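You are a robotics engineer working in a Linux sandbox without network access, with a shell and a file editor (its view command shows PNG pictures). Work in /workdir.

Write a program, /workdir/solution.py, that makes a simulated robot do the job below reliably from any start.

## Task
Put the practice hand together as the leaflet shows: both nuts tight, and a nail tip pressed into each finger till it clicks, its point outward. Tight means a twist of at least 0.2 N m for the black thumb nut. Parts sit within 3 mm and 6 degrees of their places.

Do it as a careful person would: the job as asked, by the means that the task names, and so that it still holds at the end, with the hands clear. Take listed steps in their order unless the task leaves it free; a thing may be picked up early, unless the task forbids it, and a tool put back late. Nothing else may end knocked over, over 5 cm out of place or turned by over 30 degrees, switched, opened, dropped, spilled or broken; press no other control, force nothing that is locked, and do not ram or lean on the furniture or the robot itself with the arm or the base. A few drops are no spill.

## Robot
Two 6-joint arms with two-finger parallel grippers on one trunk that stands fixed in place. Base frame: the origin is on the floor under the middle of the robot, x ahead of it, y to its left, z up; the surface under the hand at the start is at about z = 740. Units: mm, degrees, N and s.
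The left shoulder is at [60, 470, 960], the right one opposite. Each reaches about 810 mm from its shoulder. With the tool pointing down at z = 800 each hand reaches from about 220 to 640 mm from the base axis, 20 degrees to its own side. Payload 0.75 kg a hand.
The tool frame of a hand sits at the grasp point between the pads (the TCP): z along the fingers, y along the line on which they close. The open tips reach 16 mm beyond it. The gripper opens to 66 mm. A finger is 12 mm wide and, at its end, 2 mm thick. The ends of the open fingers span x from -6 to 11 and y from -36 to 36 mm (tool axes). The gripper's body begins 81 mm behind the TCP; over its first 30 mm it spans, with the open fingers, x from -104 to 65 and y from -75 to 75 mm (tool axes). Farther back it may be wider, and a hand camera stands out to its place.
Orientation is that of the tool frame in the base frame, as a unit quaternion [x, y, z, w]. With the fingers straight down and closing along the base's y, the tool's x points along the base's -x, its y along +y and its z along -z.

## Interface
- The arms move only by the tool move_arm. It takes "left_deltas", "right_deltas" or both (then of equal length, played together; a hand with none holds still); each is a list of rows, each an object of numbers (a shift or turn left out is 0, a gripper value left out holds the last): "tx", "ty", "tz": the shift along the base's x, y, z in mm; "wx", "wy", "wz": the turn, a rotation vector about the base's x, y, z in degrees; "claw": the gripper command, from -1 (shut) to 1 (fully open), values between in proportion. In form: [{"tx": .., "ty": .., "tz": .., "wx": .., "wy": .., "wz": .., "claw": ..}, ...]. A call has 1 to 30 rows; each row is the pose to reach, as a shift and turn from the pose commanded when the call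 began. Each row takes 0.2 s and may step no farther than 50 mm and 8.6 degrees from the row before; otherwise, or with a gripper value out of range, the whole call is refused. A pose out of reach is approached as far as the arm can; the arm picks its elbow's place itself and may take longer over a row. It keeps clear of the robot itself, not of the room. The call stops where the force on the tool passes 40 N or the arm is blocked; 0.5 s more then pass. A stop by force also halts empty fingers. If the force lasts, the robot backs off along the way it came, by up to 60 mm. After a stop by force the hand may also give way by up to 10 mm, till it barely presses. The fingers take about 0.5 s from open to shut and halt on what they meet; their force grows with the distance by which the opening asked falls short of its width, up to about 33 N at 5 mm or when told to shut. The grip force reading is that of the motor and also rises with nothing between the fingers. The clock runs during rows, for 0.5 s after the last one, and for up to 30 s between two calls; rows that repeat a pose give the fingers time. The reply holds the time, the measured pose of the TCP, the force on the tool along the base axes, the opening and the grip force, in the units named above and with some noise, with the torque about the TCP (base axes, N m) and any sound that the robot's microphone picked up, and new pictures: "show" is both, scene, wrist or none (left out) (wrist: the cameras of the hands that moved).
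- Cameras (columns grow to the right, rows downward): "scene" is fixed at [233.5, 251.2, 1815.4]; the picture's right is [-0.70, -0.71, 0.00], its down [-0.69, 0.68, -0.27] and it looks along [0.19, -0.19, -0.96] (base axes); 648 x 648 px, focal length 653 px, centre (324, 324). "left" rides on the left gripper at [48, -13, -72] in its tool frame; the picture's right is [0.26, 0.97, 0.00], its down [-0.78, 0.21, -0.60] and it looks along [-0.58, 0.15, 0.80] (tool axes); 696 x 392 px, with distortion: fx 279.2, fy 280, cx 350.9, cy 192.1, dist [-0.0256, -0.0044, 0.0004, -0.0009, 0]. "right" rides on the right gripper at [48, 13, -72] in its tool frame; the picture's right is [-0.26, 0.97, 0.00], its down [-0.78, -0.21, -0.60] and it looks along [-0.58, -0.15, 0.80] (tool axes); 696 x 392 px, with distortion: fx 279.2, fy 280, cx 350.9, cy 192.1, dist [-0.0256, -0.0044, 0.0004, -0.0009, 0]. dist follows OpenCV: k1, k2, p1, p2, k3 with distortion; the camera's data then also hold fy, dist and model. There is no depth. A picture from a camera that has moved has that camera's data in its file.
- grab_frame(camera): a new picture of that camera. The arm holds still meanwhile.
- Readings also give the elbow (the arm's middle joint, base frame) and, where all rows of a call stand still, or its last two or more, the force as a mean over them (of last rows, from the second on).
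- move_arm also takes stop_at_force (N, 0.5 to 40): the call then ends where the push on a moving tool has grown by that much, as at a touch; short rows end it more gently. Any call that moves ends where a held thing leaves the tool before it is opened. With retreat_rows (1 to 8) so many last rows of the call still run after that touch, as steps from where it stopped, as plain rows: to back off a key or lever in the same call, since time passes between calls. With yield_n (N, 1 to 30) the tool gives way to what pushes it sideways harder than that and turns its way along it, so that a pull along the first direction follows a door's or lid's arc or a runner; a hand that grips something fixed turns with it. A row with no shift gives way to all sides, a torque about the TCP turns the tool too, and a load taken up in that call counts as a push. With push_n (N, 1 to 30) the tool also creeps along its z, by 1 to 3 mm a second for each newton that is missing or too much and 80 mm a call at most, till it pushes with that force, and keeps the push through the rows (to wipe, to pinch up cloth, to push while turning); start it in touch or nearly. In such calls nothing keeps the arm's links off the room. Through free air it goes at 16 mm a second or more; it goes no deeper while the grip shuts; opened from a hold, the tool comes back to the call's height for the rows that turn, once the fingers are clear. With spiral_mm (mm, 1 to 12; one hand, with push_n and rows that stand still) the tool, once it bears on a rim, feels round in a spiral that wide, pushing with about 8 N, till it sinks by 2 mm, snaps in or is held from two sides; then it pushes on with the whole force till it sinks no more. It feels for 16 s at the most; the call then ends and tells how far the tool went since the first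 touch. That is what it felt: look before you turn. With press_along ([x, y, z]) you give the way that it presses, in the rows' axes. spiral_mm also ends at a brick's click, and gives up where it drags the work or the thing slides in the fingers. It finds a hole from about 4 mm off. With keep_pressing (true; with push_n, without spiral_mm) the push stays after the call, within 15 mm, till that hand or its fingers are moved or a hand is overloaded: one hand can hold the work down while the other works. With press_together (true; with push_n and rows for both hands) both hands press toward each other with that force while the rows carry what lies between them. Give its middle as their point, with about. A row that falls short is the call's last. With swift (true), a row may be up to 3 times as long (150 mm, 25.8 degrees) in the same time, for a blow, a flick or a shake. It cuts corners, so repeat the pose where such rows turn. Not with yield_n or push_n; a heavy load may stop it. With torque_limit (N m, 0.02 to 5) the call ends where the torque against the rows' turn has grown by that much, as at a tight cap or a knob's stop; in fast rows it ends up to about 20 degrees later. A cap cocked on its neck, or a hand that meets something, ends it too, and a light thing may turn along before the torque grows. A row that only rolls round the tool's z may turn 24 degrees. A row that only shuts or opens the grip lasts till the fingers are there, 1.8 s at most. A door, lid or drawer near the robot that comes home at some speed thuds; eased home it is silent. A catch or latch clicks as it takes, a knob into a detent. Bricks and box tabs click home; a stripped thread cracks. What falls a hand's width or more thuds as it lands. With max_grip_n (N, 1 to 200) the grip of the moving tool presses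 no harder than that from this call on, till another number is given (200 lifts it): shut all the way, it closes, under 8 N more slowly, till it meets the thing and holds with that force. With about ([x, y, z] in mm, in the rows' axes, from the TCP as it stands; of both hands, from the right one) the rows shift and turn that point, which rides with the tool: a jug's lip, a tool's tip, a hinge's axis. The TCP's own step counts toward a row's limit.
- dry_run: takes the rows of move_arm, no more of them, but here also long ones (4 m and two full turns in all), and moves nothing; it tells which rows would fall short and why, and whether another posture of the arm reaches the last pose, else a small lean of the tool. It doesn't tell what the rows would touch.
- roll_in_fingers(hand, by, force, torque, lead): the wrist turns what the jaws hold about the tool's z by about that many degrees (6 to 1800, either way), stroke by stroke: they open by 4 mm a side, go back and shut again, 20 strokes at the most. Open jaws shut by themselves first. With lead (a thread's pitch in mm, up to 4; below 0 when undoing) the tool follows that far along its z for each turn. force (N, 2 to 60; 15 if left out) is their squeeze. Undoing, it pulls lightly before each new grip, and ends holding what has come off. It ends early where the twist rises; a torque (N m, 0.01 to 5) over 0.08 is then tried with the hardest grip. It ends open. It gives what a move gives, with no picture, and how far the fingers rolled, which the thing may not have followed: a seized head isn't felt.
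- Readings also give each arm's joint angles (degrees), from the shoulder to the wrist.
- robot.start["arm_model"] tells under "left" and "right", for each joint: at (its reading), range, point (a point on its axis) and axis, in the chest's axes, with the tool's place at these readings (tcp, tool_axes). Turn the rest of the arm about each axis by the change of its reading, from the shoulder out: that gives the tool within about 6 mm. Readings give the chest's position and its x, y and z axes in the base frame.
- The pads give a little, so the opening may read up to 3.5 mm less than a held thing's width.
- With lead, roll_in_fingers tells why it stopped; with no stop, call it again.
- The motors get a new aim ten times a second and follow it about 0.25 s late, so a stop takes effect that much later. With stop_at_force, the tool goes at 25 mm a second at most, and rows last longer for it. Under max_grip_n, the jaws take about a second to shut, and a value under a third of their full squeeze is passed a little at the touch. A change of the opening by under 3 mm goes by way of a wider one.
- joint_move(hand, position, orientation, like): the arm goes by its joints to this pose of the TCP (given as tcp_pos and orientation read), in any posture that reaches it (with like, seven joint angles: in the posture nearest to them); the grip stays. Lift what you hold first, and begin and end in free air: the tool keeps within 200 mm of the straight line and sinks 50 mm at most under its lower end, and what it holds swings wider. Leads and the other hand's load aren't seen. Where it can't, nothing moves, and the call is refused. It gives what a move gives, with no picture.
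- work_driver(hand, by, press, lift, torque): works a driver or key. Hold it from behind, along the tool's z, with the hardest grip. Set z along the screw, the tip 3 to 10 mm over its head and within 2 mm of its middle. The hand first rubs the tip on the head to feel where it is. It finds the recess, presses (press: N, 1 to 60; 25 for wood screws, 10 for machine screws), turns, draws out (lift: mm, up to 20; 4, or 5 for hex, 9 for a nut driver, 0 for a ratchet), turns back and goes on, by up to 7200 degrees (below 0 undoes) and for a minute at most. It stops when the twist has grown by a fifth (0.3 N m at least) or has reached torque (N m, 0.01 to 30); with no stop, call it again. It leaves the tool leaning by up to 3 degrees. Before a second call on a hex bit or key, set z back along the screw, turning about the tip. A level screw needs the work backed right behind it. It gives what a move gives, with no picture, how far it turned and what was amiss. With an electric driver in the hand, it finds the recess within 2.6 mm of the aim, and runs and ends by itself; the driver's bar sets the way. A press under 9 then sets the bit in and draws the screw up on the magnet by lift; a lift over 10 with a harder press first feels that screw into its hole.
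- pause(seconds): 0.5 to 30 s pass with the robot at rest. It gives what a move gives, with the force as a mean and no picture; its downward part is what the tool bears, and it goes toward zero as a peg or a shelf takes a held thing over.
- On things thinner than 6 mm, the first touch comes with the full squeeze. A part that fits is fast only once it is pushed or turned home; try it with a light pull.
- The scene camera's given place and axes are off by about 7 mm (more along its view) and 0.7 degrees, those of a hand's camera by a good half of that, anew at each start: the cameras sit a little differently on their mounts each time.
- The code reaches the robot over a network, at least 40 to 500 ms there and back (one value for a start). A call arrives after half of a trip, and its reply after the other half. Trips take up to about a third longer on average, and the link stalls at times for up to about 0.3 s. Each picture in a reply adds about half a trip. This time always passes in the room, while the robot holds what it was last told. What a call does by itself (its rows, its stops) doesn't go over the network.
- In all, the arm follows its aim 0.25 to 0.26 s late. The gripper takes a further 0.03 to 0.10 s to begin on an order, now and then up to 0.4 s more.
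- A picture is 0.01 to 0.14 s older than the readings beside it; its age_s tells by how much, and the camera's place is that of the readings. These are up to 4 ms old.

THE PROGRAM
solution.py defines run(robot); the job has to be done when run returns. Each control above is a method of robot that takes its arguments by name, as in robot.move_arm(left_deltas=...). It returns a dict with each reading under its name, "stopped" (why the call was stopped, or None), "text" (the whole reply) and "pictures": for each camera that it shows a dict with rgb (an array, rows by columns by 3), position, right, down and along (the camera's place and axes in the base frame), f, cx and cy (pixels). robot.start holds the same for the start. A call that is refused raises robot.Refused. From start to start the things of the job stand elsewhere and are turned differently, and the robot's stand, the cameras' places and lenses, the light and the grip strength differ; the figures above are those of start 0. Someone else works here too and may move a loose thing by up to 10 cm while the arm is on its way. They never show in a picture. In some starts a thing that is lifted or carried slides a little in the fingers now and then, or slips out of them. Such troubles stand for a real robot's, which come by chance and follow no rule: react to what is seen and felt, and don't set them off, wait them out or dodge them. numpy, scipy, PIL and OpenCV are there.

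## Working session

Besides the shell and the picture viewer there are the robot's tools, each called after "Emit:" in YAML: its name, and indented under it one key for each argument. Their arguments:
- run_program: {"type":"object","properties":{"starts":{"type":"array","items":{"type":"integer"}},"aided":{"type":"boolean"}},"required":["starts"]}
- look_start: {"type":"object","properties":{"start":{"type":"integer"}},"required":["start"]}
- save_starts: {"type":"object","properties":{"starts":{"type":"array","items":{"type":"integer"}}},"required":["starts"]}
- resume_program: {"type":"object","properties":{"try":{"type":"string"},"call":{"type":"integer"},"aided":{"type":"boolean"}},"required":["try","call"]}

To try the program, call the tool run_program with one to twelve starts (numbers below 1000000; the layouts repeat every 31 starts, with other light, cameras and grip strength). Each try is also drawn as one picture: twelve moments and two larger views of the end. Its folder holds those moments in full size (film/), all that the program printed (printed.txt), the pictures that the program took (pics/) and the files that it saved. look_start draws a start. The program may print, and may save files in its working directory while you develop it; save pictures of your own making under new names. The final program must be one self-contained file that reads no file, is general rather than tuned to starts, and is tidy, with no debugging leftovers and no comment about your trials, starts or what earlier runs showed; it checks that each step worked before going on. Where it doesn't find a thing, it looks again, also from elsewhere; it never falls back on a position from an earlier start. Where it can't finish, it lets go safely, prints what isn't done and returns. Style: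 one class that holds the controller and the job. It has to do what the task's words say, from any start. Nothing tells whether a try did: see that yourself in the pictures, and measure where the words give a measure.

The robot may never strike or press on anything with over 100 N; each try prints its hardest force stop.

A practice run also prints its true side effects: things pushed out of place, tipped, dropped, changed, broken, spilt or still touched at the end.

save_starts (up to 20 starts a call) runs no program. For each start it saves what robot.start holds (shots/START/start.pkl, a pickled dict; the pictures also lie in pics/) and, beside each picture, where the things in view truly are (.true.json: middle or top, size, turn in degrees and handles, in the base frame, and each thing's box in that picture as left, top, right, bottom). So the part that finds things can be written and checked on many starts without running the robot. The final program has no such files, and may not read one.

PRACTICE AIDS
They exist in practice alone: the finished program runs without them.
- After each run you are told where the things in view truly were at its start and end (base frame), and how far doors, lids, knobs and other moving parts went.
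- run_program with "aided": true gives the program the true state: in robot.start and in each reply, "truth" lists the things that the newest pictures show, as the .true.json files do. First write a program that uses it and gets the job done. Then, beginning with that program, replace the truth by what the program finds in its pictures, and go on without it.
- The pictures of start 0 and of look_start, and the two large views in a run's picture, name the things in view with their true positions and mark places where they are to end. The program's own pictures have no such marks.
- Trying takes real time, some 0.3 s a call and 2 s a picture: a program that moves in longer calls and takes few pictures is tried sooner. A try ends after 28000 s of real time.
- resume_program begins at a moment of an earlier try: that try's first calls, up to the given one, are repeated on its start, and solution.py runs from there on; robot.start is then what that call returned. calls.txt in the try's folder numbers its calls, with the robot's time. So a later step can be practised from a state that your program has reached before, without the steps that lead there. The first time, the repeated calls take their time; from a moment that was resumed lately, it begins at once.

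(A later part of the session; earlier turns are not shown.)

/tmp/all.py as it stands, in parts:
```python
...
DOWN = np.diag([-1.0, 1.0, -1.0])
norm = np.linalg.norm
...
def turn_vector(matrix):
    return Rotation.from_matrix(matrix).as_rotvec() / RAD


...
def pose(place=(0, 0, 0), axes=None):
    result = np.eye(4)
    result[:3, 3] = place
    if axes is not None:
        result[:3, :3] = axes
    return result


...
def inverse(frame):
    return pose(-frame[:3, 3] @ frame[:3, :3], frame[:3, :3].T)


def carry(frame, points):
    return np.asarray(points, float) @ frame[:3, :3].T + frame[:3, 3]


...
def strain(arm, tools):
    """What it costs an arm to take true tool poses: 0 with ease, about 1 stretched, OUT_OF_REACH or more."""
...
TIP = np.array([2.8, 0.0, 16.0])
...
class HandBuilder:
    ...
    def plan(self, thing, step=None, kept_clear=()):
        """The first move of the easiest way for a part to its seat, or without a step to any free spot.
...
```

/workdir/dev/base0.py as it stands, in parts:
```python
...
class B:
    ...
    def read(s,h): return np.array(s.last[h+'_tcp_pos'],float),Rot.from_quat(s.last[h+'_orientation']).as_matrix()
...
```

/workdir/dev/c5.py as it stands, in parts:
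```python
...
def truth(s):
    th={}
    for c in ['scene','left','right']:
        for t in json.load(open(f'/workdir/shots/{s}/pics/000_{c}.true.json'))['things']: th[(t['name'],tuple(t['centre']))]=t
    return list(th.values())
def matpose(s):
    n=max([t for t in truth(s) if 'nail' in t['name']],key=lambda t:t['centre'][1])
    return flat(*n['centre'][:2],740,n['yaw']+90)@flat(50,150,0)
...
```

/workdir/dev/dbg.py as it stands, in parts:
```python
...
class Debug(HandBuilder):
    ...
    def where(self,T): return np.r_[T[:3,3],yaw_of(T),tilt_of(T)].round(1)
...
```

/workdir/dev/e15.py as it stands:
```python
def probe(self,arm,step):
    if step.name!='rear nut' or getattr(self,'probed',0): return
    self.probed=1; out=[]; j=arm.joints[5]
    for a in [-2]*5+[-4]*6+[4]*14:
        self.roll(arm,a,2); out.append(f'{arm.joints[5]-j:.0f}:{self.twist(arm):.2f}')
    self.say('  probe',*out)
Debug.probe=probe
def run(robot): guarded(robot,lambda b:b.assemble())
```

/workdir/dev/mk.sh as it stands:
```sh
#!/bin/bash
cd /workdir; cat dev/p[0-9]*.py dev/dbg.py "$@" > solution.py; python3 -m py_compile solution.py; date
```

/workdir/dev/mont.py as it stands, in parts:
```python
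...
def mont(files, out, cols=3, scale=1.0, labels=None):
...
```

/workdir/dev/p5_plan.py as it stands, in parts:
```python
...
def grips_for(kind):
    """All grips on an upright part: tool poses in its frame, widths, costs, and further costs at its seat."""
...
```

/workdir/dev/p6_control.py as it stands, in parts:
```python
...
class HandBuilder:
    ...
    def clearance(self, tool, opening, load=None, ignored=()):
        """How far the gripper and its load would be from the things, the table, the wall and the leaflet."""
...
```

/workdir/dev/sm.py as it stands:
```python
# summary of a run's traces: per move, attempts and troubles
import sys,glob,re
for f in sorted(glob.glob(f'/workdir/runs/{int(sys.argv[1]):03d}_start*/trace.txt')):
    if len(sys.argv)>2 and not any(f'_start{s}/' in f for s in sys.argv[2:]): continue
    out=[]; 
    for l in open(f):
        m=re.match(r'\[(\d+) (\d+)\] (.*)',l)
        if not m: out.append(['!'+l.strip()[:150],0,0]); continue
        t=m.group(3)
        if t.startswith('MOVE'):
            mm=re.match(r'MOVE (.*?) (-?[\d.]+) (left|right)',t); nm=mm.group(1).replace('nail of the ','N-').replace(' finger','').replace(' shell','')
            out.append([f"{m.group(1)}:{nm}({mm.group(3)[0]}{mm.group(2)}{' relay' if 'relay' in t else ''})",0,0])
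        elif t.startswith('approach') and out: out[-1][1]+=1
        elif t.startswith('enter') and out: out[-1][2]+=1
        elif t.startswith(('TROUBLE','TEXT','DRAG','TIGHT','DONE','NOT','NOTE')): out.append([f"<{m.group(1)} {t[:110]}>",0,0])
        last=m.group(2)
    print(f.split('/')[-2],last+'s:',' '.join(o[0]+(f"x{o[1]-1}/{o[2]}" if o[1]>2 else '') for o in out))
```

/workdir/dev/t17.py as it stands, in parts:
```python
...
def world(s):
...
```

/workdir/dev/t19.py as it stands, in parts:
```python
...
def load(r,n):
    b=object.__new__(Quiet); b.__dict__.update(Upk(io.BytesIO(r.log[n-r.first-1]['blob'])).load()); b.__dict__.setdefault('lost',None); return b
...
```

```bash
cd /workdir/dev; cat p7_choose.py dbg.py; cat t13.py; cat R.py
```

```text
    # ------------------------------------------------------------ choosing grips and places

    def seat_of(self, step):
        """Where a step's part belongs now."""
        if step.base is None:
            return self.rest.pose @ step.seat
        return (step.base.part.pose if step.base.part else self.seat_of(step.base)) @ step.seat

    def free_spots(self, thing, kept_clear=()):
        """Poses in which a part can be put down flat, with room for the jaws round it."""
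        taken = [carry(frame, form.points) for form, frame in self.bodies(thing) + list(kept_clear)]
        room = cv2.distanceTransform(vacancy(self.mat, taken), cv2.DIST_L2, 3) * CELL
        spots = SPOTS[::12] if thing.kind in ROUND else SPOTS
        points = footprint(thing.form) @ spots[:, :2, :3].transpose(0, 2, 1) + spots[:, None, :2, 3]
        room = sample(room, (points - MAP_CORNER) / CELL).min(axis=1)
        on_mat = (abs(points) < MAT_SIZE / 2 - 4).all(axis=(1, 2))
        beside = ((abs(points) > [-1, MAT_SIZE[1] / 2 + 16]) & (abs(points) < [175, TABLE_SIDE - 60])).all(axis=(1, 2))
        chosen = self.dice.permutation(np.nonzero((on_mat | beside) & (room > 16))[0])[:500]
        spots = self.mat @ spots[chosen]
        spots[beside[chosen], 2, 3] = TABLE_TOP
        return spots, np.maximum(40 - room[chosen], 0) / 50

    def awkwardness(self, rests):
        """What the nuts and the nails would cost the arms, for each of many poses of the rest."""
        total = 0
        for step in self.steps:
            seats = (rests @ inverse(self.rest.pose) @ self.seat_of(step))[..., None, :, :]
            if step.kind == 'nut':
                costs = [strain(arm, seats @ turns_of('bolster') @ SCREWING) for arm in self.arms]
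            elif step.kind == 'nail':
                grips = grips_for('nail')
                tipping = np.maximum(-(inverse(self.mat) @ seats)[..., 0, 3] - MAT_SIZE[0] / 2 - 10, 0) / 5
                costs = [strain(arm, seats @ grips.tools) + strain(arm, self.mat @ HOLDER_PLACES[2] @ grips.tools) +
                         grips.costs + tipping for arm in self.arms]
            else:
                continue
            total += np.interp(np.min(costs, axis=(0, -1)), (0, 6, OUT_OF_REACH, 200), (0, 6, 12, 100))
        return total

    def leeway(self, rests):
        """How much room poses of the rest leave to the nails' holders, the mat's front edge and the leaflet."""
        local = inverse(self.mat) @ rests
        back = local[..., 0, 3] + abs(local[..., 0, :2]) @ PLATE_SIZE / 2
        return np.min([plate_gaps(local, np.array([place[:3, 3] for place in HOLDER_PLACES[:2]])) - 30,
                       local[..., 0, 3] + MAT_SIZE[0] / 2 - 35, TABLE_BACK - 25 - back], axis=0)

    def plan_drag(self, leniency):
        """The next pull of the rest toward a place within reach, or None if it is near enough."""
        here, places = self.rest.pose, self.mat @ REST_PLACES
        places = places[self.leeway(places) > 3]
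        costs = self.awkwardness(places) + pull_effort(here, places) / 2
        target = places[costs.argmin()]
        self.say('DRAG', self.where(here)[[0, 1, 3]].round(), self.awkwardness(here).round(1), self.where(target)[[0, 1, 3]].round(), self.awkwardness(target).round(1))  #D
        if self.awkwardness(here) < costs.min() + leniency and self.leeway(here) > -12:
            return None
        pulls = PULLS.reshape(-1, *PULLS.shape[2:])
        firsts = here @ pulls
        seconds = firsts[:, :, None, None] @ pulls[:, ::2]
        least = min(self.leeway(here), 0) - 0.1
        handles = np.repeat([[*place, 1] for place, _ in HANDLES], PULLS.shape[1], axis=0)[:, None, :, None]
        barred = []
        for legs in (firsts, seconds):
            stretch = [norm((legs @ handles)[..., :2, 0] - arm.shoulder[:2], axis=-1) for arm in self.arms]
            too_far = np.maximum.accumulate(stretch, axis=-1).min(axis=0) > 690 - 25 * min(self.mishaps, 3)
            barred.append(too_far | (np.minimum.accumulate(self.leeway(legs), axis=-1) < least))
        lengths = np.arange(pulls.shape[1])
        costs = 3 * pull_effort(seconds, target) + OUT_OF_REACH * barred[1] + (lengths / 12 + 0.4 * (lengths > 0))[::2]
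        costs += (OUT_OF_REACH * (barred[0] | (lengths == 0)) + lengths / 12)[..., None, None]
        shortlist = np.argsort(costs, axis=None)[:600]
        first, length, second, more = (index[:, None] for index in np.unravel_index(shortlist, costs.shape))
        ways = np.hstack([firsts[first, np.minimum(lengths, length)],
                          seconds[first, length, second, np.minimum(lengths[:seconds.shape[3]], more)]])
        things = [thing for thing in self.things if thing.kind not in ('rest', 'nail') and not thing.step]
        gaps = np.array([plate_gaps(ways, carry(thing.pose, footprint(thing.form))) for thing in things])
        hits = gaps < np.minimum(gaps[..., :1] - 1, 14) + (gaps[..., :1] < 1)
        best = (costs.flat[shortlist] + hits.any(axis=2).sum(axis=0)).argmin()
        way = ways[best, :length[best, 0] + 1]
        return Record(way=way, handle=handles[first[best, 0], 0, :3, 0], swept=ways[best, ::2],
                      in_the_way=[thing for thing, hit in zip(things, hits) if hit[best, :len(way)].any()])

    def crowding(self, tool, width, ignored):
        """What it costs to have the jaws round a part here, for want of room."""
        room = self.clearance(tool, min(width + 5, WIDE_OPEN), None, ignored)
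        return OUT_OF_REACH if room < 0 else max(3 - room, 0) / 6

    def plan(self, thing, step=None, kept_clear=()):
        """The first move of the easiest way for a part to its seat, or without a step to any free spot.

        Where no single grip will do, the part is put down and gripped anew, twice at most.
        """
        grips, turns = grips_for(thing.kind), turns_of(thing.kind)
        spots, spot_costs = self.free_spots(thing, kept_clear) if thing.kind != 'nail' else (turns[:0], [])
        if tilt_of(thing.pose) > 55 and thing.kind != 'nail':
            grips, attitude = righting(thing.kind, thing.pose)
            step, spots = None, spots @ attitude
        seats = self.seat_of(step) @ turns if step else turns[:0]
        frames = np.concatenate([[thing.pose], seats, spots])
        at_seat, at_spot = slice(1, 1 + len(seats)), slice(1 + len(seats), None)
        tools = frames[None] @ grips.tools[:, None]
        raised = tools.copy()
        raised[..., 2, 3] += 25
        raised[:, at_seat, 2, 3] += step.entry - 15 if step else 0
        costs = np.array([np.maximum(strain(arm, tools), strain(arm, raised)) for arm in self.arms])
        costs[..., at_seat] += grips.seating[:, None]
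        costs[..., 0] += 1 + tools[:, 0, 2, 2] + self.dice.random(costs.shape[:2]) * min(self.mishaps, 3) / 2
        checked, ignored = set(), [thing] + ([step.base.part] if step and step.kind == 'nail' else [])
        while len(checked) < 150:
            to_go = np.r_[OUT_OF_REACH, np.zeros(len(seats)), np.add(spot_costs, OUT_OF_REACH * bool(step))]
            for legs in range(3):
                onward = costs + to_go
                totals = costs + (grips.costs + onward.min(axis=2))[..., None]
                if totals[..., 0].min() < RELAY_COST * (legs + 1):
                    break
                to_go[at_spot] = np.minimum(to_go[at_spot], totals.min(axis=(0, 1))[at_spot] + spot_costs + RELAY_COST)
            hand, row = np.unravel_index(totals[..., 0].argmin(), totals.shape[:2])
            column, cost = onward[hand, row].argmin(), totals[hand, row, 0]
            if cost >= OUT_OF_REACH:
                break
            needed = {(row, 0), (row, column)}
            if step and column > len(seats):
                next_grip = np.unravel_index(totals[..., column].argmin(), totals.shape[:2])
                needed |= {(next_grip[1], column), (next_grip[1], onward[next_grip].argmin())}
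            extra = {pair: self.crowding(tools[pair], grips.widths[pair[0]], ignored) for pair in needed - checked}
            if sum(extra.values()) < 0.01 + len(checked) / 20:
                return Record(cost=cost, arm=self.arms[hand], thing=thing, grip=grips.tools[row], ignored=ignored,
                              width=grips.widths[row], goal=frames[column],
                              turn=turns[column - 1] if column <= len(seats) else None)
            for (row, column), cost in extra.items():
                costs[:, row, column] += cost
            checked |= needed
        return Record(cost=OUT_OF_REACH, thing=thing)


import pickle, time, io, zlib, base64
np.set_printoptions(precision=2,suppress=True,linewidth=250)
RESUME=None
class Proxy:
    def __init__(s,robot,b): s.robot=robot; s.b=b; s.start=robot.start; s.Refused=robot.Refused
    def __getattr__(s,name):
        def f(**kw):
            b=s.b; b.snap()
            r=getattr(s.robot,name)(**kw)
            b.log.append(dict(control=name,kw={k:(v[-1:]+[len(v)] if 'deltas' in k else v) for k,v in kw.items()},reply={k:v for k,v in r.items() if k!='pictures'},pics=list(r.get('pictures',{})),before=b.state() if r.get('pictures') else None,aims=[getattr(a,'aim',None) for a in b.arms]))
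            extra=[l for l in r['text'].split('\n') if not l.startswith(('left_','right_','chest','time_s','left joints','right joints','stopped','truth','picture')) and l.strip()]
            if extra and name!='grab_frame': b.say('  TEXT',*[e.replace('approached as far as the arm can','') for e in extra])
            return r
        return f
class Pk(pickle.Pickler):
    def persistent_id(s,o):
        if isinstance(o,Record):
            for k,v in FORMS.items():
                if o is v: return k
class Upk(pickle.Unpickler):
    def persistent_load(s,k): return FORMS[k]
class Debug(HandBuilder):
    def __init__(self,robot):
        self.log=[]; self.lines=[]; self.t0=time.time(); self.first=0
        if RESUME:
            self.first,self.st,blob,aims=pickle.loads(zlib.decompress(base64.b85decode(RESUME)))
            self.__dict__.update(Upk(io.BytesIO(blob)).load()); self.robot=Proxy(robot,self)
            for a in self.arms:
                p=self.st['pictures'][a.name]; a.maps=lens_maps(dict(p,rgb=np.zeros(p['rgb'],np.uint8)))
            for a,m in zip(self.arms,aims): a.aim=m
            self.note(robot.start)
        else:
            self.st={k:v for k,v in robot.start.items() if k!='pictures'}; self.st['pictures']={h:dict(p,rgb=p['rgb'].shape) for h,p in robot.start['pictures'].items()}
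            super().__init__(Proxy(robot,self))
    def say(self,*a):
        self.lines.append(f"[{self.first+len(self.log)} {self.reply['time_s']:.0f}] "+' '.join(' '.join(str(x).split()).replace('[ ','[').replace(' ]',']') for x in a))
    def where(self,T): return np.r_[T[:3,3],yaw_of(T),tilt_of(T)].round(1)
    def snap(self):
        if not self.log: return
        if self.log[-1]['pics']: self.log[-1]['after']=self.state()
        maps=[a.maps for a in self.arms]
        for a in self.arms: a.maps=None
        f=io.BytesIO(); Pk(f).dump({k:v for k,v in self.__dict__.items() if k not in('robot','log','lines','t0','first','st','reply','views')})
        for a,m in zip(self.arms,maps): a.maps=m
        self.log[-1]['blob']=f.getvalue()
    def state(self):
        return dict(mat=self.mat,errors=[a.errors.copy() for a in self.arms],gains=[a.gains.copy() for a in self.arms],mounts=[a.mount for a in self.arms],
            things=[(t.kind,t.pose.copy(),t.spread.copy(),t.step and t.step.name,[a.name for a in self.arms if a.held is t]) for t in self.things])
    def dump(self):
        self.snap()
        if self.log: self.log[-1]['after']=self.state()
        pickle.dump(dict(start=self.st,log=self.log,first=self.first),open('log.pkl','wb')); open('trace.txt','w').write('\n'.join(self.lines)+'\n')
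        print('wall',round(time.time()-self.t0),'cpu',round(time.process_time()))
def guarded(robot,f):
    b=Debug(robot)
    try: f(b)
    except Exception:
        import traceback; print(traceback.format_exc()[-600:]); b.lines.append(traceback.format_exc())
    b.dump()
from R import *
import time
for a in sys.argv[1:]:
    n,st=a.split(':'); r=Run(n,st); b=r.builder(); last=max(i for i in r.idx if not all(abs(e).sum()>0 for e in r.log[i]['before']['errors'])); vs=[r.view(i) for i in r.idx if i<=last]
    b.say=lambda *a:0; t=time.time(); b.identify(vs)
    print(a,round(time.time()-t),' '.join(f"{t.kind[:3]}{t.score*100:.0f}"+(f"/{tilt_of(t.pose):.0f}" if tilt_of(t.pose)>3 else '') for t in b.things),[k for k in FORMS if b.lacking(k)])
from V import *
import json
class Run:
    def __init__(s,n,st=None):
        s.dir=rundir(n,st); d=pickle.load(open(s.dir+'/log.pkl','rb')); s.log=d['log']; s.start=d['start']; s.first=d.get('first',0)
        s.files={}
        for h in HANDS:
            fs=sorted([f for f in glob.glob(f'{s.dir}/pics/*_{h}.png') if not f.endswith(f'/000_{h}.png')],key=lambda f:int(f.split('/')[-1].split('_')[0]))
            idx=[i for i,l in enumerate(s.log) if h in l['pics']]
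            for i,f in zip(idx,fs[len(fs)-len(idx):] if len(fs)>len(idx) else fs): s.files[i]=(h,f)
        s.maps={}
        s.idx=sorted(s.files)
        s.cal=next((l['after'] for l in s.log if l.get('after') and all(abs(e).sum()>0 for e in l['after']['errors'])),None)
    def arm(s,h,st):
        k=HANDS.index(h)
        return Record(name=h,shoulder=np.add(s.start['chest position'],s.start['arm_model'][h]['point'][1]),errors=st['errors'][k].copy(),mount=st['mounts'][k],gains=st['gains'][k])
    def view(s,i):
        h,f=s.files[i]; l=s.log[i]; st=l['after'] if all(abs(e).sum()>0 for e in l['after']['errors']) else s.cal
        a=s.arm(h,st); p=json.load(open(f[:-4]+'.json')); p['rgb']=cv2.imread(f)[:,:,::-1]
        if h not in s.maps: s.maps[h]=lens_maps(p)
        v=make_view(p,s.maps[h],a.gains); v.joints=joints_for(a.shoulder,HandBuilder.read_pose(l['reply'],h)); v.opening=l['reply'][h+'_gripper_width']; place_view(v,a); v.arm=a; v.i=i
        return v
    def at(s,n):
        "view for trace tag [n ..]"
        return s.view(max(i for i in s.idx if i<n-s.first))
    def things(s,i,when='after'): return [(FORMS[t[0]],t[1]) for t in s.log[i][when]['things']]
    def show(s,ns,scale=1,box=None,cols=2,when='after',plain=False,gamma=1):
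        ims=[]
        for n in ns:
            v=s.at(n); th=[] if plain else s.things(v.i,when)
            ims.append(draw2(v,th,scale,box,gamma))
        mont(ims,'/workdir/v/a.png',cols,1,list(ns))
    def builder(s,cls=None,n=None):
        b=object.__new__(cls or Quiet); st=s.cal if n is None else s.log[s.at(n).i]['after']
        b.mat=st['mat']; b.things=[]; b.steps=leaflet_steps(); b.rest=None; b.arms=[s.arm(h,st) for h in HANDS]
        for a in b.arms: a.held=None
        return b
def draw2(view,bodies,scale=1,box=None,gamma=1):
    im=draw(view,[],scale,box,gamma); o=np.zeros(2) if box is None else np.array(box[:2])
    for k,b in enumerate(bodies):
        m=outline(view,b[0],b[1],bodies[:k]+bodies[k+1:],400)
        if m is None: continue
        for p in ((m.pixels-o+0.5)*scale-0.5)[::2 if scale<2 else 1]:
            x,y=np.round(p).astype(int)
            if 0<=x<im.shape[1] and 0<=y<im.shape[0]: im[y:y+1+(scale>2),x:x+1+(scale>2)]=(0,255,0)
    return im
class Quiet(HandBuilder):
    def say(self,*a): print(' '.join(' '.join(str(x).split()) for x in a))
    def where(self,T): return np.r_[T[:3,3],yaw_of(T),tilt_of(T)].round(1)
```

```bash
cd /workdir/dev; python3 - <<'EOF'
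s=open('R.py').read()
s=s.replace("b.rest=None; b.arms","b.rest=None; b.lost=None; b.hunches=[]; b.dice=np.random.default_rng(0); b.mishaps=0; b.arms")
open('R.py','w').write(s)
s=open('sm.py').read()
s=s.replace("'TEXT','DRAG','TIGHT'","'TEXT','TIGHT'")
open('sm.py','w').write(s)
EOF
bash mk.sh dev/e15.py; python3 t13.py 24:1 24:19 19:54 24:16 2>&1 | tail; python3 t18.py 19 29 18 2>&1 | cut -c1-600| tail -20
```

```text
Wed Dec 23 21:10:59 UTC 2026
24:1 25 res95 dom98/4 pal87 bol71 lon97 thu96 sho95 med94 med91 nai99 nai98 nai98 nai98 nai97 ris92 ris89 nut81 nut80 []
24:19 28 res92 dom98/4 pal87 bol85 med96 sho96 med95 lon94 thu91/8 nai99 nai99 nai99 nai98 nai96 nut84 ris93/15 ris88/14 nut66 []
19:54 22 res97 dom98 bol88 pal83 med96 lon96 thu95 med95 sho90/6 nai99 nai98 nai98 nai97 nai97 ris89 nut83/8 ris82 nut82 []
24:16 25 res95 dom98 bol84 pal82 sho98 med97 lon95 med95 thu92 nai99 nai99 nai98 nai97 nai96 ris94 nut85 nut75 ['riser']
Traceback (most recent call last):
  File "/workdir/dev/t18.py", line 15, in <module>
    b.rest.pose=twisted(d.way[-1],rng.normal(size=6)*[3,3,0,0,0,.3*len(d.way)]); out.append(f'{"PSab"[[h[0] for h in HANDLES].index(d.handle)]}{len(d.way)-1}')
                                                                                                      ~~~~~~~~~~~~~~~~~~~~~~~~~~~~~^^^^^^^^^^
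ValueError: The truth value of an array with more than one element is ambiguous. Use a.any() or a.all()
```

```bash
cd /workdir/dev; cat t18.py; cat p1_arm.py
```

```text
from t17 import *
rng=np.random.default_rng(1)
for s in map(int,sys.argv[1:]) if sys.argv[1:] else range(31):
    b=world(s); out=[]; b.say=lambda *a:0; t=time.time(); r0=b.rest.pose
    if s==15:
        f=[t for t in b.things if t.kind=='long finger'][0]; f.pose=f.pose@pose(f.form.middle+[0,0,0],rx(90))@pose(-f.form.middle)
    for k in range(16):
        d=b.plan_drag(2+k/4)
        if not d: break
        if d.in_the_way:
            m=b.plan(d.in_the_way[0],None,[(b.rest.form,p) for p in d.swept]); out.append(f'~{m.thing.kind[:3]}{m.cost:.0f}')
            if m.cost>=50: break
            m.thing.pose=m.goal
        else:
            b.rest.pose=twisted(d.way[-1],rng.normal(size=6)*[3,3,0,0,0,.3*len(d.way)]); out.append(f'{"PSab"[[h[0] for h in HANDLES].index(d.handle)]}{len(d.way)-1}')
    out.append(f'={b.awkwardness(b.rest.pose):.1f} {time.time()-t:.0f}s')
    for step in b.steps:
      for k in range(5):
        c=[th for th in b.things if th.kind==step.kind and not th.step]
        if not c: out.append('?'+step.kind); step.part=Record(pose=b.seat_of(step)); break
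        m=min((b.plan(th,step) for th in c),key=lambda m:m.cost)
        if m.cost>=50: out.append(step.name.upper()+'!!'); m.goal=b.seat_of(step); m.turn=1
        elif m.cost>3.5 or m.turn is None: out.append(f"{step.name[:3]+step.kind[-3:]}{m.cost:.0f}"+'>'*(m.turn is None))
        m.thing.pose=flat(*m.goal[:2,3],746 if abs(m.goal[1,3])<400 else 740,yaw_of(m.goal)) if m.turn is None else m.goal
        if m.turn is not None: m.thing.step=step; step.part=m.thing; break
    print(s,b.where(inverse(b.mat)@b.rest.pose)[[0,1,3]].round(),' '.join(out),f'{time.time()-t:.0f}s',flush=True)
# ---------------------------------------------------------------- the arms

HANDS = ('left', 'right')
SIDE = {'left': 1, 'right': -1}
UPPER_ARM, FOREARM, HAND_LENGTH, ELBOW_CRANK = 305.9, 300.0, 199.7, 11.3
WRIST_REACH, TRUNK_FRONT = 596, 200
JOINT_RANGE = np.array([[-174, 174], [-100, 69.5], [26, 175], [-174, 174], [-100, 125], [-174, 174]])
EASY_RANGE = np.array([[-120, 120], [-60, 68], [30, 150], [-90, 90], [20, 118], [-168, 168]])
OUT_OF_REACH = 50
# Degrees that each joint gives under one N m.
JOINT_GIVE = np.array([0.2, 0.14, 0.12, 0.6, 0.9, 1.0])


def chain(shoulder, joints):
    """Tool pose, joint axes and joint places. Joints 1, 4 and 6 count anticlockwise on both arms."""
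    waist = rz(joints[0])
    forearm = waist @ ry(joints[1] + joints[2])
    wrist = forearm @ rz(joints[3])
    tool = wrist @ ry(joints[4]) @ rz(joints[5])
    elbow = shoulder + (waist @ ry(joints[1] + ELBOW_CRANK))[:, 2] * UPPER_ARM
    centre = elbow + forearm[:, 2] * FOREARM
    axes = np.array([UP, waist[:, 1], waist[:, 1], forearm[:, 2], wrist[:, 1], tool[:, 2]])
    places = np.array([shoulder, shoulder, elbow, centre, centre, centre])
    return pose(centre + tool[:, 2] * HAND_LENGTH, tool), axes, places


def jacobian(shoulder, joints):
    tool, axes, places = chain(shoulder, joints)
    return np.c_[np.cross(axes, tool[:3, 3] - places) * RAD, axes].T


def wrist_centre(shoulder, tool):
    return tool[..., :3, 3] - tool[..., :3, 2] * HAND_LENGTH - shoulder


def joints_for(shoulder, tool):
    """Elbow-up joint angles for tool poses; the arm comes out straight where they are out of reach."""
    x, y, z = np.moveaxis(wrist_centre(shoulder, tool), -1, 0)
    cosine = (x * x + y * y + z * z - UPPER_ARM ** 2 - FOREARM ** 2) / (2 * UPPER_ARM * FOREARM)
    bend = np.arccos(np.clip(cosine, -1, 1))
    lift = np.arctan2(np.hypot(x, y), z) - np.arctan2(FOREARM * np.sin(bend), UPPER_ARM + FOREARM * np.cos(bend))
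    waist = np.arctan2(y, x)
    pitch, swing = (lift + bend)[..., None], waist[..., None]
    outward = tool[..., 0, :3] * np.cos(swing) + tool[..., 1, :3] * np.sin(swing)
    sideways = tool[..., 1, :3] * np.cos(swing) - tool[..., 0, :3] * np.sin(swing)
    across = outward * np.cos(pitch) - tool[..., 2, :3] * np.sin(pitch)
    along = outward * np.sin(pitch) + tool[..., 2, :3] * np.cos(pitch)
    return np.stack([waist, lift - ELBOW_CRANK * RAD, bend + ELBOW_CRANK * RAD,
                     np.arctan2(sideways[..., 2], across[..., 2]), np.arccos(np.clip(along[..., 2], -1, 1)),
                     np.arctan2(along[..., 1], -along[..., 0])], axis=-1) / RAD


def best_joints(shoulder, tool, joints):
    """Joint angles that agree best with the readings of both the tool's pose and the joints."""
    slopes = jacobian(shoulder, joints)
    miss = twist_between(chain(shoulder, joints)[0], tool)
    return joints + np.linalg.solve(slopes.T @ slopes + 2 * np.eye(6), miss @ slopes)


def weight_torques(joints):
    """Rough torques (N m) that the arm's own weight puts on its joints."""
    tool, axes, places = chain(np.zeros(3), joints)
    masses = np.array([places[1:3].mean(axis=0), places[2:4].mean(axis=0), carry(tool, [-10, 0, -115])])
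    borne = np.array([[1], [2], [5]]) >= np.arange(6)
    arms = masses[:, None] - places
    return np.array([7.8, 7.4, 8.8]) @ (borne * (arms[..., 0] * axes[:, 1] - arms[..., 1] * axes[:, 0])) / 1000


def push_torques(joints, force):
    """The torques (N m) with which the joints make the tool push with a force."""
    return force @ jacobian(np.zeros(3), joints)[:3] / RAD / 1000


def joint_play(joints):
    """How far friction lets each joint's aim stray either way before the joint follows."""
    return np.array([0.27, 0.15 + 0.06 * abs(weight_torques(joints)[1]), 0.45, 0.2, 0.1, 0.35])


def joint_lag(joints, ways):
    """How far each joint's aim must lead it when it moves in the given ways (-1 to 1)."""
    return joint_play(joints) * ways - weight_torques(joints) * JOINT_GIVE


# An arm's errors: joint zeros, sag of the bending joints, twist of its base, twist of its camera.
ZEROS, SAG, BASE, MOUNT = slice(0, 6), slice(6, 10), slice(10, 16), slice(16, 22)
ERROR_SIGMAS = np.array([1, 1, 1, 3, 3, 3, 0.04, 0.1, 0.4, 0.4, 15, 15, 6, 0.4, 0.4, 1.5, 5, 5, 6, 0.5, 0.5, 0.5])


def joint_errors(errors, joints):
    return errors[ZEROS] + weight_torques(joints) * np.r_[0, errors[SAG], 0]


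def base_error(shoulder, errors):
    return twisted(pose(shoulder), errors[BASE]) @ pose(-shoulder)


def true_tool(shoulder, errors, joints):
    return base_error(shoulder, errors) @ chain(shoulder, joints + joint_errors(errors, joints))[0]


def read_joints(shoulder, errors, tool):
    """The joint readings at which the tool truly has this pose."""
    joints = joints_for(shoulder, inverse(base_error(shoulder, errors)) @ tool)
    return joints - joint_errors(errors, joints)


def strain(arm, tools):
    """What it costs an arm to take true tool poses: 0 with ease, about 1 stretched, OUT_OF_REACH or more."""
    tools = inverse(base_error(arm.shoulder, arm.errors)) @ tools
    joints = joints_for(arm.shoulder, tools) - arm.errors[ZEROS]
    wrist = wrist_centre(arm.shoulder, tools)
    reach = norm(wrist, axis=-1)
    barred = (reach > WRIST_REACH - 2) | (wrist[..., 0] + arm.shoulder[0] < TRUNK_FRONT)
    barred |= ((joints < EASY_RANGE[:, 0]) | (joints > EASY_RANGE[:, 1])).any(axis=-1)
    near_stop = np.interp(abs(joints[..., 5]), (0, 155, 170), (0, 0.2, 1.2)) + np.maximum(joints[..., 1] - 64, 0) / 5
    return (np.maximum(reach - 555, 0) / 30) ** 2 + near_stop + OUT_OF_REACH * barred


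def sweep(shoulder, start, end):
    """A way between two tool poses that swings round the shoulder and never overturns the wrist."""
    def describe(tool):
        centre = wrist_centre(shoulder, tool)
        local = rz(-bearing(centre)) @ tool[:3, :3] @ DOWN
        lean = unit(np.cross(UP, local[:, 2])) * tilt_of(local)
        roll = -joints_for(shoulder, tool)[5]
        spin = roll + wrap(yaw_of(turn(-lean) @ local) - roll)
        return np.r_[bearing(centre), norm(centre[:2]), tool[2, 3], spin, lean @ rz(spin)]

    first, last = describe(start), describe(end)

    def at(share):
        waist, radius, height, spin, *lean = first + (last - first) * share
        axes = rz(waist + spin) @ turn(lean) @ DOWN
        rise = height - axes[2, 2] * HAND_LENGTH - shoulder[2]
        radius = min(radius, np.sqrt(WRIST_REACH ** 2 - rise ** 2))
        return pose(shoulder + rz(waist) @ [radius, 0, rise] + axes[:, 2] * HAND_LENGTH, axes)

    return at


def straight(start, end):
    twist = twist_between(start, end)
    return lambda share: twisted(start, twist * share)


def steps_along(way, stride, swing=7.0):
    """Poses along a way, at most `stride` mm and `swing` degrees apart."""
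    rough = [way(share) for share in np.linspace(0, 1, 7)]
    twists = np.array([twist_between(a, b) for a, b in zip(rough, rough[1:])])
    count = int(6 * max(norm(twists[:, :3], axis=1).max() / stride, norm(twists[:, 3:], axis=1).max() / swing)) + 1
    return [way(share) for share in np.linspace(0, 1, count + 1)[1:]]


def tool_axes(heading, lean=0.0, cant=0.0):
    """Tool pointing down with its camera facing `heading`, leant forward and canted sideways."""
    return rz(heading) @ rx(cant) @ ry(-lean) @ DOWN


def camera_mount(arm, errors):
    return twisted(arm.mount, errors[MOUNT])


def camera_slopes(arm, errors, joints):
    """The hand camera's true pose, and its twist for a unit change of each of the arm's errors."""
    base = base_error(arm.shoulder, errors)
    tool, axes, places = chain(arm.shoulder, joints + joint_errors(errors, joints))
    camera = base @ tool @ camera_mount(arm, errors)
    axes = axes @ base[:3, :3].T
    by_joint = np.c_[np.cross(axes, camera[:3, 3] - carry(base, places)) * RAD, axes].T
    by_sag = (by_joint * weight_torques(joints))[:, 1:5]
    return camera, np.c_[by_joint, by_sag, lever(camera[:3, 3] - arm.shoulder), both(base @ tool)]
```

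```bash
cd /workdir/dev; sed -i 's/out.append(f.{"PSab"\[\[h\[0\] for h in HANDLES\].index(d.handle)\]}{len(d.way)-1}.)/out.append(f"P{len(d.way)-1}")/' t18.py; python3 t18.py 19 29 18 2>&1 | cut -c1-600| tail -20
```

```text
19 [-100.   31. -117.] ~nut0 P10 P3 P4 ~ris0 P2 =11.4 9s thuumb11> thuumb6 REAR NUT!! naiail4 16s
29 [ -80.   34. -111.] ~nut0 P8 ~pal1 P10 ~ris0 P8 P1 =10.3 8s thuumb6 ringer13> ringer4 litger7> litger4 domome5> reanut6> naiail4 16s
18 [ -94.   59. -112.] ~ris0 ~pal1 P10 P9 P9 =3.1 8s midger7> DOMED SHELL!! 17s
```

```bash
cd /workdir/dev; cat t17.py | head -40; cat > t20.py <<'EOF'
from t17 import *
s=int(sys.argv[1]); b=world(s); b.say=lambda *a:0
for t in b.things:
    if t.kind=='nail': continue
    print(t.kind,b.where(inverse(b.mat)@t.pose).round(),[round(norm((t.pose[:3,3]-a.shoulder)[:2])) for a in b.arms], '' if t.kind=='rest' else round(b.plan(t,None).cost,1))
EOF
python3 t20.py 18; python3 t20.py 19
```

```text
from R import *
from c5 import truth,matpose
import time
KIND={'hand rest':'rest','round riser':'riser','finger bolster':'bolster','palm shell':'palm','practice thumb':'thumb','medium practice finger':'medium finger','long practice finger':'long finger','short practice finger':'short finger','domed hand shell':'dome','black thumb nut':'nut','red nail tip':'nail'}
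def world(s):
    b=object.__new__(Quiet); b.mat=shifted(matpose(s),6*UP); b.steps=leaflet_steps(); b.things=[]; b.dice=np.random.default_rng(0); b.mishaps=0
    b.arms=[Record(name=h,shoulder=np.array([60,470*SIDE[h],960.]),errors=np.zeros(22),held=None) for h in HANDS]
    for t in truth(s):
        k=KIND.get(t['name'])
        if not k or k=='nail': continue
        f=FORMS[k]; P=flat(*t['centre'],t['yaw']-(0 if k=='bolster' else 90))@pose(-f.middle)
        b.things.append(Record(kind=k,form=f,pose=P,step=None))
    for h in HOLDER_PLACES: b.things.append(Record(kind='nail',form=FORMS['nail'],pose=b.mat@h,step=None))
    b.rest=[t for t in b.things if t.kind=='rest'][0]
    return b
if __name__=='__main__':
  for s in map(int,sys.argv[1:]) if sys.argv[1:] else range(31):
    b=world(s); out=[]; b.say=lambda *a: out.append(' '.join(' '.join(str(x).split()) for x in a[1:6])+' '+''.join(k[0] for k in a[7]))
    t=time.time(); r0=b.rest.pose
    for k in range(4):
        d=b.plan_drag()
        if not d: break
        b.rest.pose=d[0][-1]; b.things=[t for t in b.things if not any(t is o for o in d[1])]
    print(s,b.where(r0)[[0,1,3]].round(),'|'.join(out[:-1]),'=>',out[-1].split()[0],twist_between(r0,b.rest.pose)[[0,1,5]].round(),round((time.time()-t)/len(out),1))
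rest [   3.    5.    0. -180.    0.] [670, 634] 
riser [-171.   11.   -6.  -33.    0.] [562, 529] 0.1
riser [-132. -143.    0.   72.    0.] [716, 434] 0.0
bolster [-113.  355.    0. -150.    0.] [365, 863] 0.1
palm [  59.  185.   -0. -180.    0.] [597, 805] 1.0
thumb [  25. -299.    0.   -7.    0.] [929, 494] 0.0
medium finger [-102. -450.   -6.  -27.    0.] [1011, 346] 0.0
long finger [ 162. -299.   -6.  -86.    0.] [1005, 626] 3.6
medium finger [  23. -456.   -6.   41.    0.] [1066, 471] 0.1
short finger [  45. -132.    0.  146.    0.] [802, 581] 0.8
dome [151. 323.  -0. 162.   0.] [624, 970] 50
nut [-138. -346.   -0.  128.    0.] [901, 324] 0.1
nut [-191.  -67.   -6.  -26.    0.] [623, 453] 0.1
rest [   3.    5.    0. -180.    0.] [670, 704] 
riser [-163.  215.   -3. -115.    0.] [409, 781] 0.1
riser [-163.  144.   -3.  -74.    0.] [454, 717] 0.0
bolster [ -94.  318.    0. -136.    0.] [425, 903] 0.1
palm [  59.  185.   -0. -180.    0.] [617, 875] 1.2
thumb [ 155. -294.   -1.    4.    0.] [990, 682] 1.5
medium finger [-146. -403.   -6.  153.    0.] [923, 363] 0.1
long finger [  45. -273.    0.  122.    0.] [904, 585] 1.3
medium finger [ -37. -486.   -6.   28.    0.] [1043, 461] 0.0
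short finger [-113. -221.    0.   73.    0.] [774, 470] 0.1
dome [ 88. 415.  -2. -67.   0.] [587, 1078] 0.3
nut [-164. -196.   -6.   73.    0.] [727, 445] 0.1
nut [-140. -131.   -0.  176.    0.] [682, 507] 0.2
```

```bash
cd /workdir/dev; cat > t21.py <<'EOF'
from t17 import *
s=int(sys.argv[1]); b=world(s); b.say=lambda *a:0
t=[t for t in b.things if t.kind==sys.argv[2]][int(sys.argv[3])]
g=grips_for(t.kind)
for tool,w,c in zip(g.tools,g.widths,g.costs):
    T=t.pose@tool
    st=[float(strain(a,T)) for a in b.arms]
    if min(st)<50:
        things=b.things; b.things=[]; c0=b.clearance(T,min(w+5,66)); b.things=things
        print(carry(tool,TIP).round(),turn_vector(tool[:3,:3]@DOWN).round(),np.round(st,1),round(c0,1),round(b.clearance(T,min(w+5,66),None,[t]),1))
EOF
python3 t21.py 18 dome 0 | head -50; ls ../shots/18 ../shots/18/pics
```

```text
[-40.   0.   5.] [ 39.  -0. 176.] [  0.5 230.5] -5.0 -5.0
[-40.   0.   5.] [ 48.  -0. 173.] [  0.  225.6] -4.6 -4.6
[-40.   0.   5.] [ 57.  -0. 171.] [  0.  221.7] -4.2 -4.2
[-52.   0.   5.] [ 39.  -0. 176.] [  1.6 233.7] -16.4 -16.4
[-52.   0.   5.] [ 48.  -0. 173.] [  0.2 228.6] -16.0 -16.0
[-52.   0.   5.] [ 57.  -0. 171.] [  0.  224.5] -15.6 -15.6
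[-40.   0.   8.] [ 39.  -0. 176.] [  0.5 230.4] -3.7 -3.7
[-40.   0.   8.] [ 48.  -0. 173.] [  0.  225.5] -3.3 -3.3
[-40.   0.   8.] [ 57.  -0. 171.] [  0.  221.6] -2.8 -2.8
../shots/18:
pics
start.pkl

../shots/18/pics:
000_left.json
000_left.png
000_left.true.json
000_right.json
000_right.png
000_right.true.json
000_scene.json
000_scene.png
000_scene.true.json
```

View /workdir/shots/18/pics/000_scene.png

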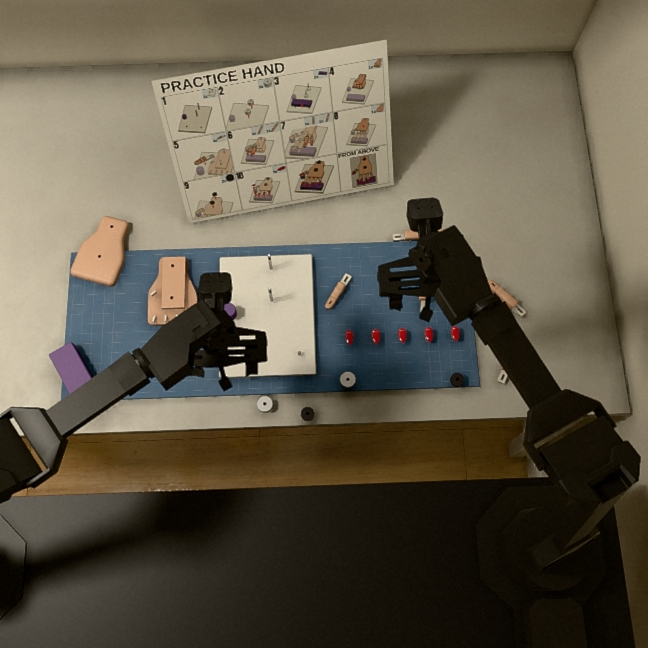

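```bash
cd /workdir/dev; cat p3_models.py; python3 -c "
from c5 import *
for t in truth(18):
    if 'leaf' in t['name'] or 'dome' in t['name'] or 'mat' in t['name']: print(t)
"
```

```text
# ---------------------------------------------------------------- the things and their places
# A part's own frame has its origin in the middle of its underside and x toward the fingertips.

TABLE_TOP, MAT_TOP = 740.0, 746.0
MAT_SIZE, GRID_SIZE, GRID_CELLS = np.array([298.0, 778.5]), np.array([277.2, 757.6]), (14, 38)
TABLE_FRONT, TABLE_BACK, TABLE_SIDE = -200, 215, 640
LEAFLET_FOOT = [(x, y, 0) for x in (205, 400) for y in (-235, 365)]
PLATE_SIZE, PLATE_TOP = np.array([241.7, 179.6]), 12
STUDS, PINS, POST = [(-93, 10), (-27, 10)], [(82, -40), (82, 60)], (-2, -70)
PEGS = [(7, -36, -50), (59, -33, -15), (59, -11, -4.5), (59, 11, 5), (59, 33, 16.5)]
# Length, width and length of the white tang.
FINGERS = {'thumb': (82.5, 22, 36), 'long finger': (105.5, 19.2, 24), 'medium finger': (93.5, 18.3, 24),
           'short finger': (80.5, 16.2, 24)}


def circle(radius, x=0.0, y=0.0, sides=24):
    angles = np.arange(sides) * 2 * np.pi / sides
    return np.c_[x + radius * np.cos(angles), y + radius * np.sin(angles)]


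def oblong(length, width, x=0.0, y=0.0, yaw=0.0):
    corners = np.array([[1, 1], [-1, 1], [-1, -1], [1, -1]]) * [length / 2, width / 2]
    return corners @ rz(yaw)[:2, :2].T + [x, y]


def prism(plan, *heights):
    return np.vstack([np.c_[plan, np.full(len(plan), z)] for z in heights])


def block(length, width, height, bevel):
    return np.vstack([prism(oblong(length, width), bevel, height - bevel),
                      prism(oblong(length - 2 * bevel, width - 2 * bevel), 0, height)])


def hole(plan, height):
    return HOLE, np.vstack([prism(plan, height + 0.02), np.r_[plan.mean(axis=0), height - 0.3]])


def section(x, width, low, high):
    """A finger's cross-section: a box with well rounded corners."""
    ring = circle(1, sides=16) @ rz(11.25)[:2, :2]
    ring = np.sign(ring) * (abs(ring) / ring.max()) ** 0.62
    return np.c_[np.full(16, x), ring * [width / 2, (high - low) / 2] + [0, (high + low) / 2]]


def finger_shape(length, width, tang):
    root, tip, bed = -length / 2, length / 2, 0.93 * width
    return shape((SKIN, np.vstack([section(root + tang, width, 0, 17.8), section(tip - 24, bed, 0, 14)])),
                 (SKIN, np.vstack([section(tip - 24, bed, 0, 11.2), section(tip - 9, 0.98 * bed, 0, 11.2),
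                                   section(tip - 3, 0.78 * bed, 0.4, 11.1), section(tip, 0.38 * bed, 0.8, 11.1)])),
                 (WHITE, prism(oblong(tang + 1, 13.2, root + (tang + 1) / 2), 0, 8.1)),
                 hole(oblong(12.4, 4.3, root + 10), 8.1), hole(oblong(8.2, 3.0, tip - 12.5), 11.2))


def shell_pieces(top, *levels):
    """The outline and holes that both shells share, from (height, inset) levels."""
    wrist, hand = [], []
    for z, inset in levels:
        wrist += [prism(circle(10 - inset, x, y, 12), z) for x in (-59.1, -25) for y in (-18.3, 18.3)]
        hand += [prism(circle(10 - inset, 58.8, y, 12), z) for y in (-36.3, 36.3)]
        hand += [[(x, y - inset * np.sign(y), z) for x, y in
                  ((-31.4, 28.3), (5, 43.7), (17, 46.3), (-30.7, -28.3), (-4.6, -43.3), (5.4, -46.3))]]
    return [(SKIN, np.vstack(wrist)), (SKIN, np.vstack(hand))] + [hole(circle(3.35, x, 0, 12), top) for x in (-47, 19)]


def nail_shape():
    """The origin is where the peg leaves the shell."""
    half = np.array([[-9.2, 1.2], [-7, 5.6], [-4, 6.9], [3, 7], [9, 6.7], [14, 5.3], [18, 2.7], [19.5, 0.7]])
    plan = np.vstack([half, half * [1, -1]])
    return shape((RED, np.vstack([prism(plan, 0, 2.7), prism(plan * [0.7, 0.3] + [1, 0], 4)])),
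                 (RED, prism(oblong(8, 3), -6, 0.5)))


def disc_shape(tint, radius, height):
    bore = circle(3.35, sides=12)
    return shape((tint, prism(circle(radius), 0, height)), hole(bore, height), (HOLE, -hole(bore, 0)[1]))


MAT = shape((BLUE, prism(oblong(*MAT_SIZE), -6, 0)))
HOLDER = shape((WHITE, prism(oblong(19.3, 10.4, 1.4), -12, -0.1)))
HOLDER_PLACES = [flat(-44.7, -150 - 50 * index, 12, 180) for index in range(5)]
FORMS = {
    'rest': shape((WHITE, block(*PLATE_SIZE, PLATE_TOP, 1.7)), (PURPLE, prism(circle(13.9, *POST), 12, 39)),
                  *[(STEEL, prism(circle(2.95, *place, 12), 12, 75)) for place in STUDS],
                  *[(STEEL, prism(circle(2.95, *place, 12), 12, 23.2)) for place in PINS]),
    'palm': shape(*shell_pieces(18.1, (0, 2.3), (2, 0), (10, 0)), (SKIN, prism(oblong(104.2, 43.2, -13, 2.6), 5, 18.1)),
                  *[(WHITE, prism(oblong(12, 4, *peg), 10, 16.8)) for peg in PEGS]),
    'dome': shape(*shell_pieces(14, (0, 0.2), (7.5, 0.2), (11, 1.7), (14, 6.7))),
    'bolster': shape((PURPLE, block(135.5, 47.9, 28, 1.4))),
    **{name: finger_shape(*size) for name, size in FINGERS.items()},
    'riser': disc_shape(WHITE, 14.05, 18),
    'nut': disc_shape(BLACK, 12.85, 13),
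    'nail': nail_shape(),
}
ROUND = ('riser', 'nut')
# The sides on which each kind can lie, the right one first.
SIDES = {kind: [rx(0)] for kind in FORMS}
SIDES.update({kind: [rx(0), rx(90), rx(-90), rx(180)] for kind in FINGERS})
SIDES.update({kind: [rx(0), ry(90)] for kind in ROUND}, nail=[rx(0), ry(22), ry(-40), rx(46), rx(-46), rx(180)])
SYMMETRY = {'riser': 15, 'nut': 15, 'bolster': 180}

# The gripper in its tool frame. A jaw's y counts from the inside of its tip.
TIP = np.array([2.8, 0.0, 16.0])
BLADE = np.array([[x, y, 16] for x in (-1.9, 7.6) for y in (0.15, 2.3)] +
                 [[x, y, -38] for x in (-21.1, 19.6) for y in (5.4, 23.5)])
JAW_BASE = np.vstack([BLADE[4:], [[x, y, z] for x, z in ((25.7, -44.4), (29, -49), (29.4, -55), (23, -70), (-36, -80))
                                  for y in (7.5, 25)]])
JAWS = [(shape((JAW, BLADE * [1, side, 1])), side) for side in (1, -1)]
JAW_BASES = [(shape((JAW, JAW_BASE * [1, side, 1])), side) for side in (1, -1)]
GRIPPER = shape((JAW, prism(oblong(169, 150, -19.5), -125, -81)), (JAW, prism(oblong(52, 72, 57), -105, -60)))


def jaw_bodies(tool, opening, pieces):
    return [(form, tool @ pose([0, side * opening / 2, 0])) for form, side in pieces]


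def gripper_bodies(tool, opening):
    return jaw_bodies(tool, opening, JAWS + JAW_BASES) + [(GRIPPER, tool)]
{'name': 'domed hand shell', 'centre': [659.0, 293.0, 753.0], 'size': [92.0, 138.0, 14.0], 'yaw': -108.0, 'tilt': 0, 'foot_top_z': [746.0, 760.0]}
```

```bash
cd /workdir/dev; cat > t22.py <<'EOF'
from R import *
from c5 import truth,matpose
ims=[]
for s in range(31):
    d=pickle.load(open(f'/workdir/shots/{s}/start.pkl','rb')); p=d['pictures']['scene']; M=matpose(s)
    xs,ys=np.meshgrid(np.arange(480,100,-4.),np.arange(500,-500,-4.),indexing='ij')
    P=carry(M,np.c_[xs.ravel(),ys.ravel(),np.zeros(xs.size)]); P[:,2]=740
    Q=P-np.array(p['position']); z=Q@np.array(p['along']); u=Q@np.array(p['right'])/z*p['f']+p['cx']; v=Q@np.array(p['down'])/z*p['f']+p['cy']
    im=cv2.remap(np.ascontiguousarray(p['rgb'][:,:,::-1]),u.reshape(xs.shape).astype('f'),v.reshape(xs.shape).astype('f'),cv2.INTER_LINEAR)
    cv2.line(im,(int((500-365)/4),int((480-195)/4)),(int((500+235)/4),int((480-195)/4)),(0,255,0),1)
    ims.append(im)
mont(ims,'/workdir/v/a.png',5,1,list(range(31)))
EOF
python3 t22.py
```

```text
(no output)
```

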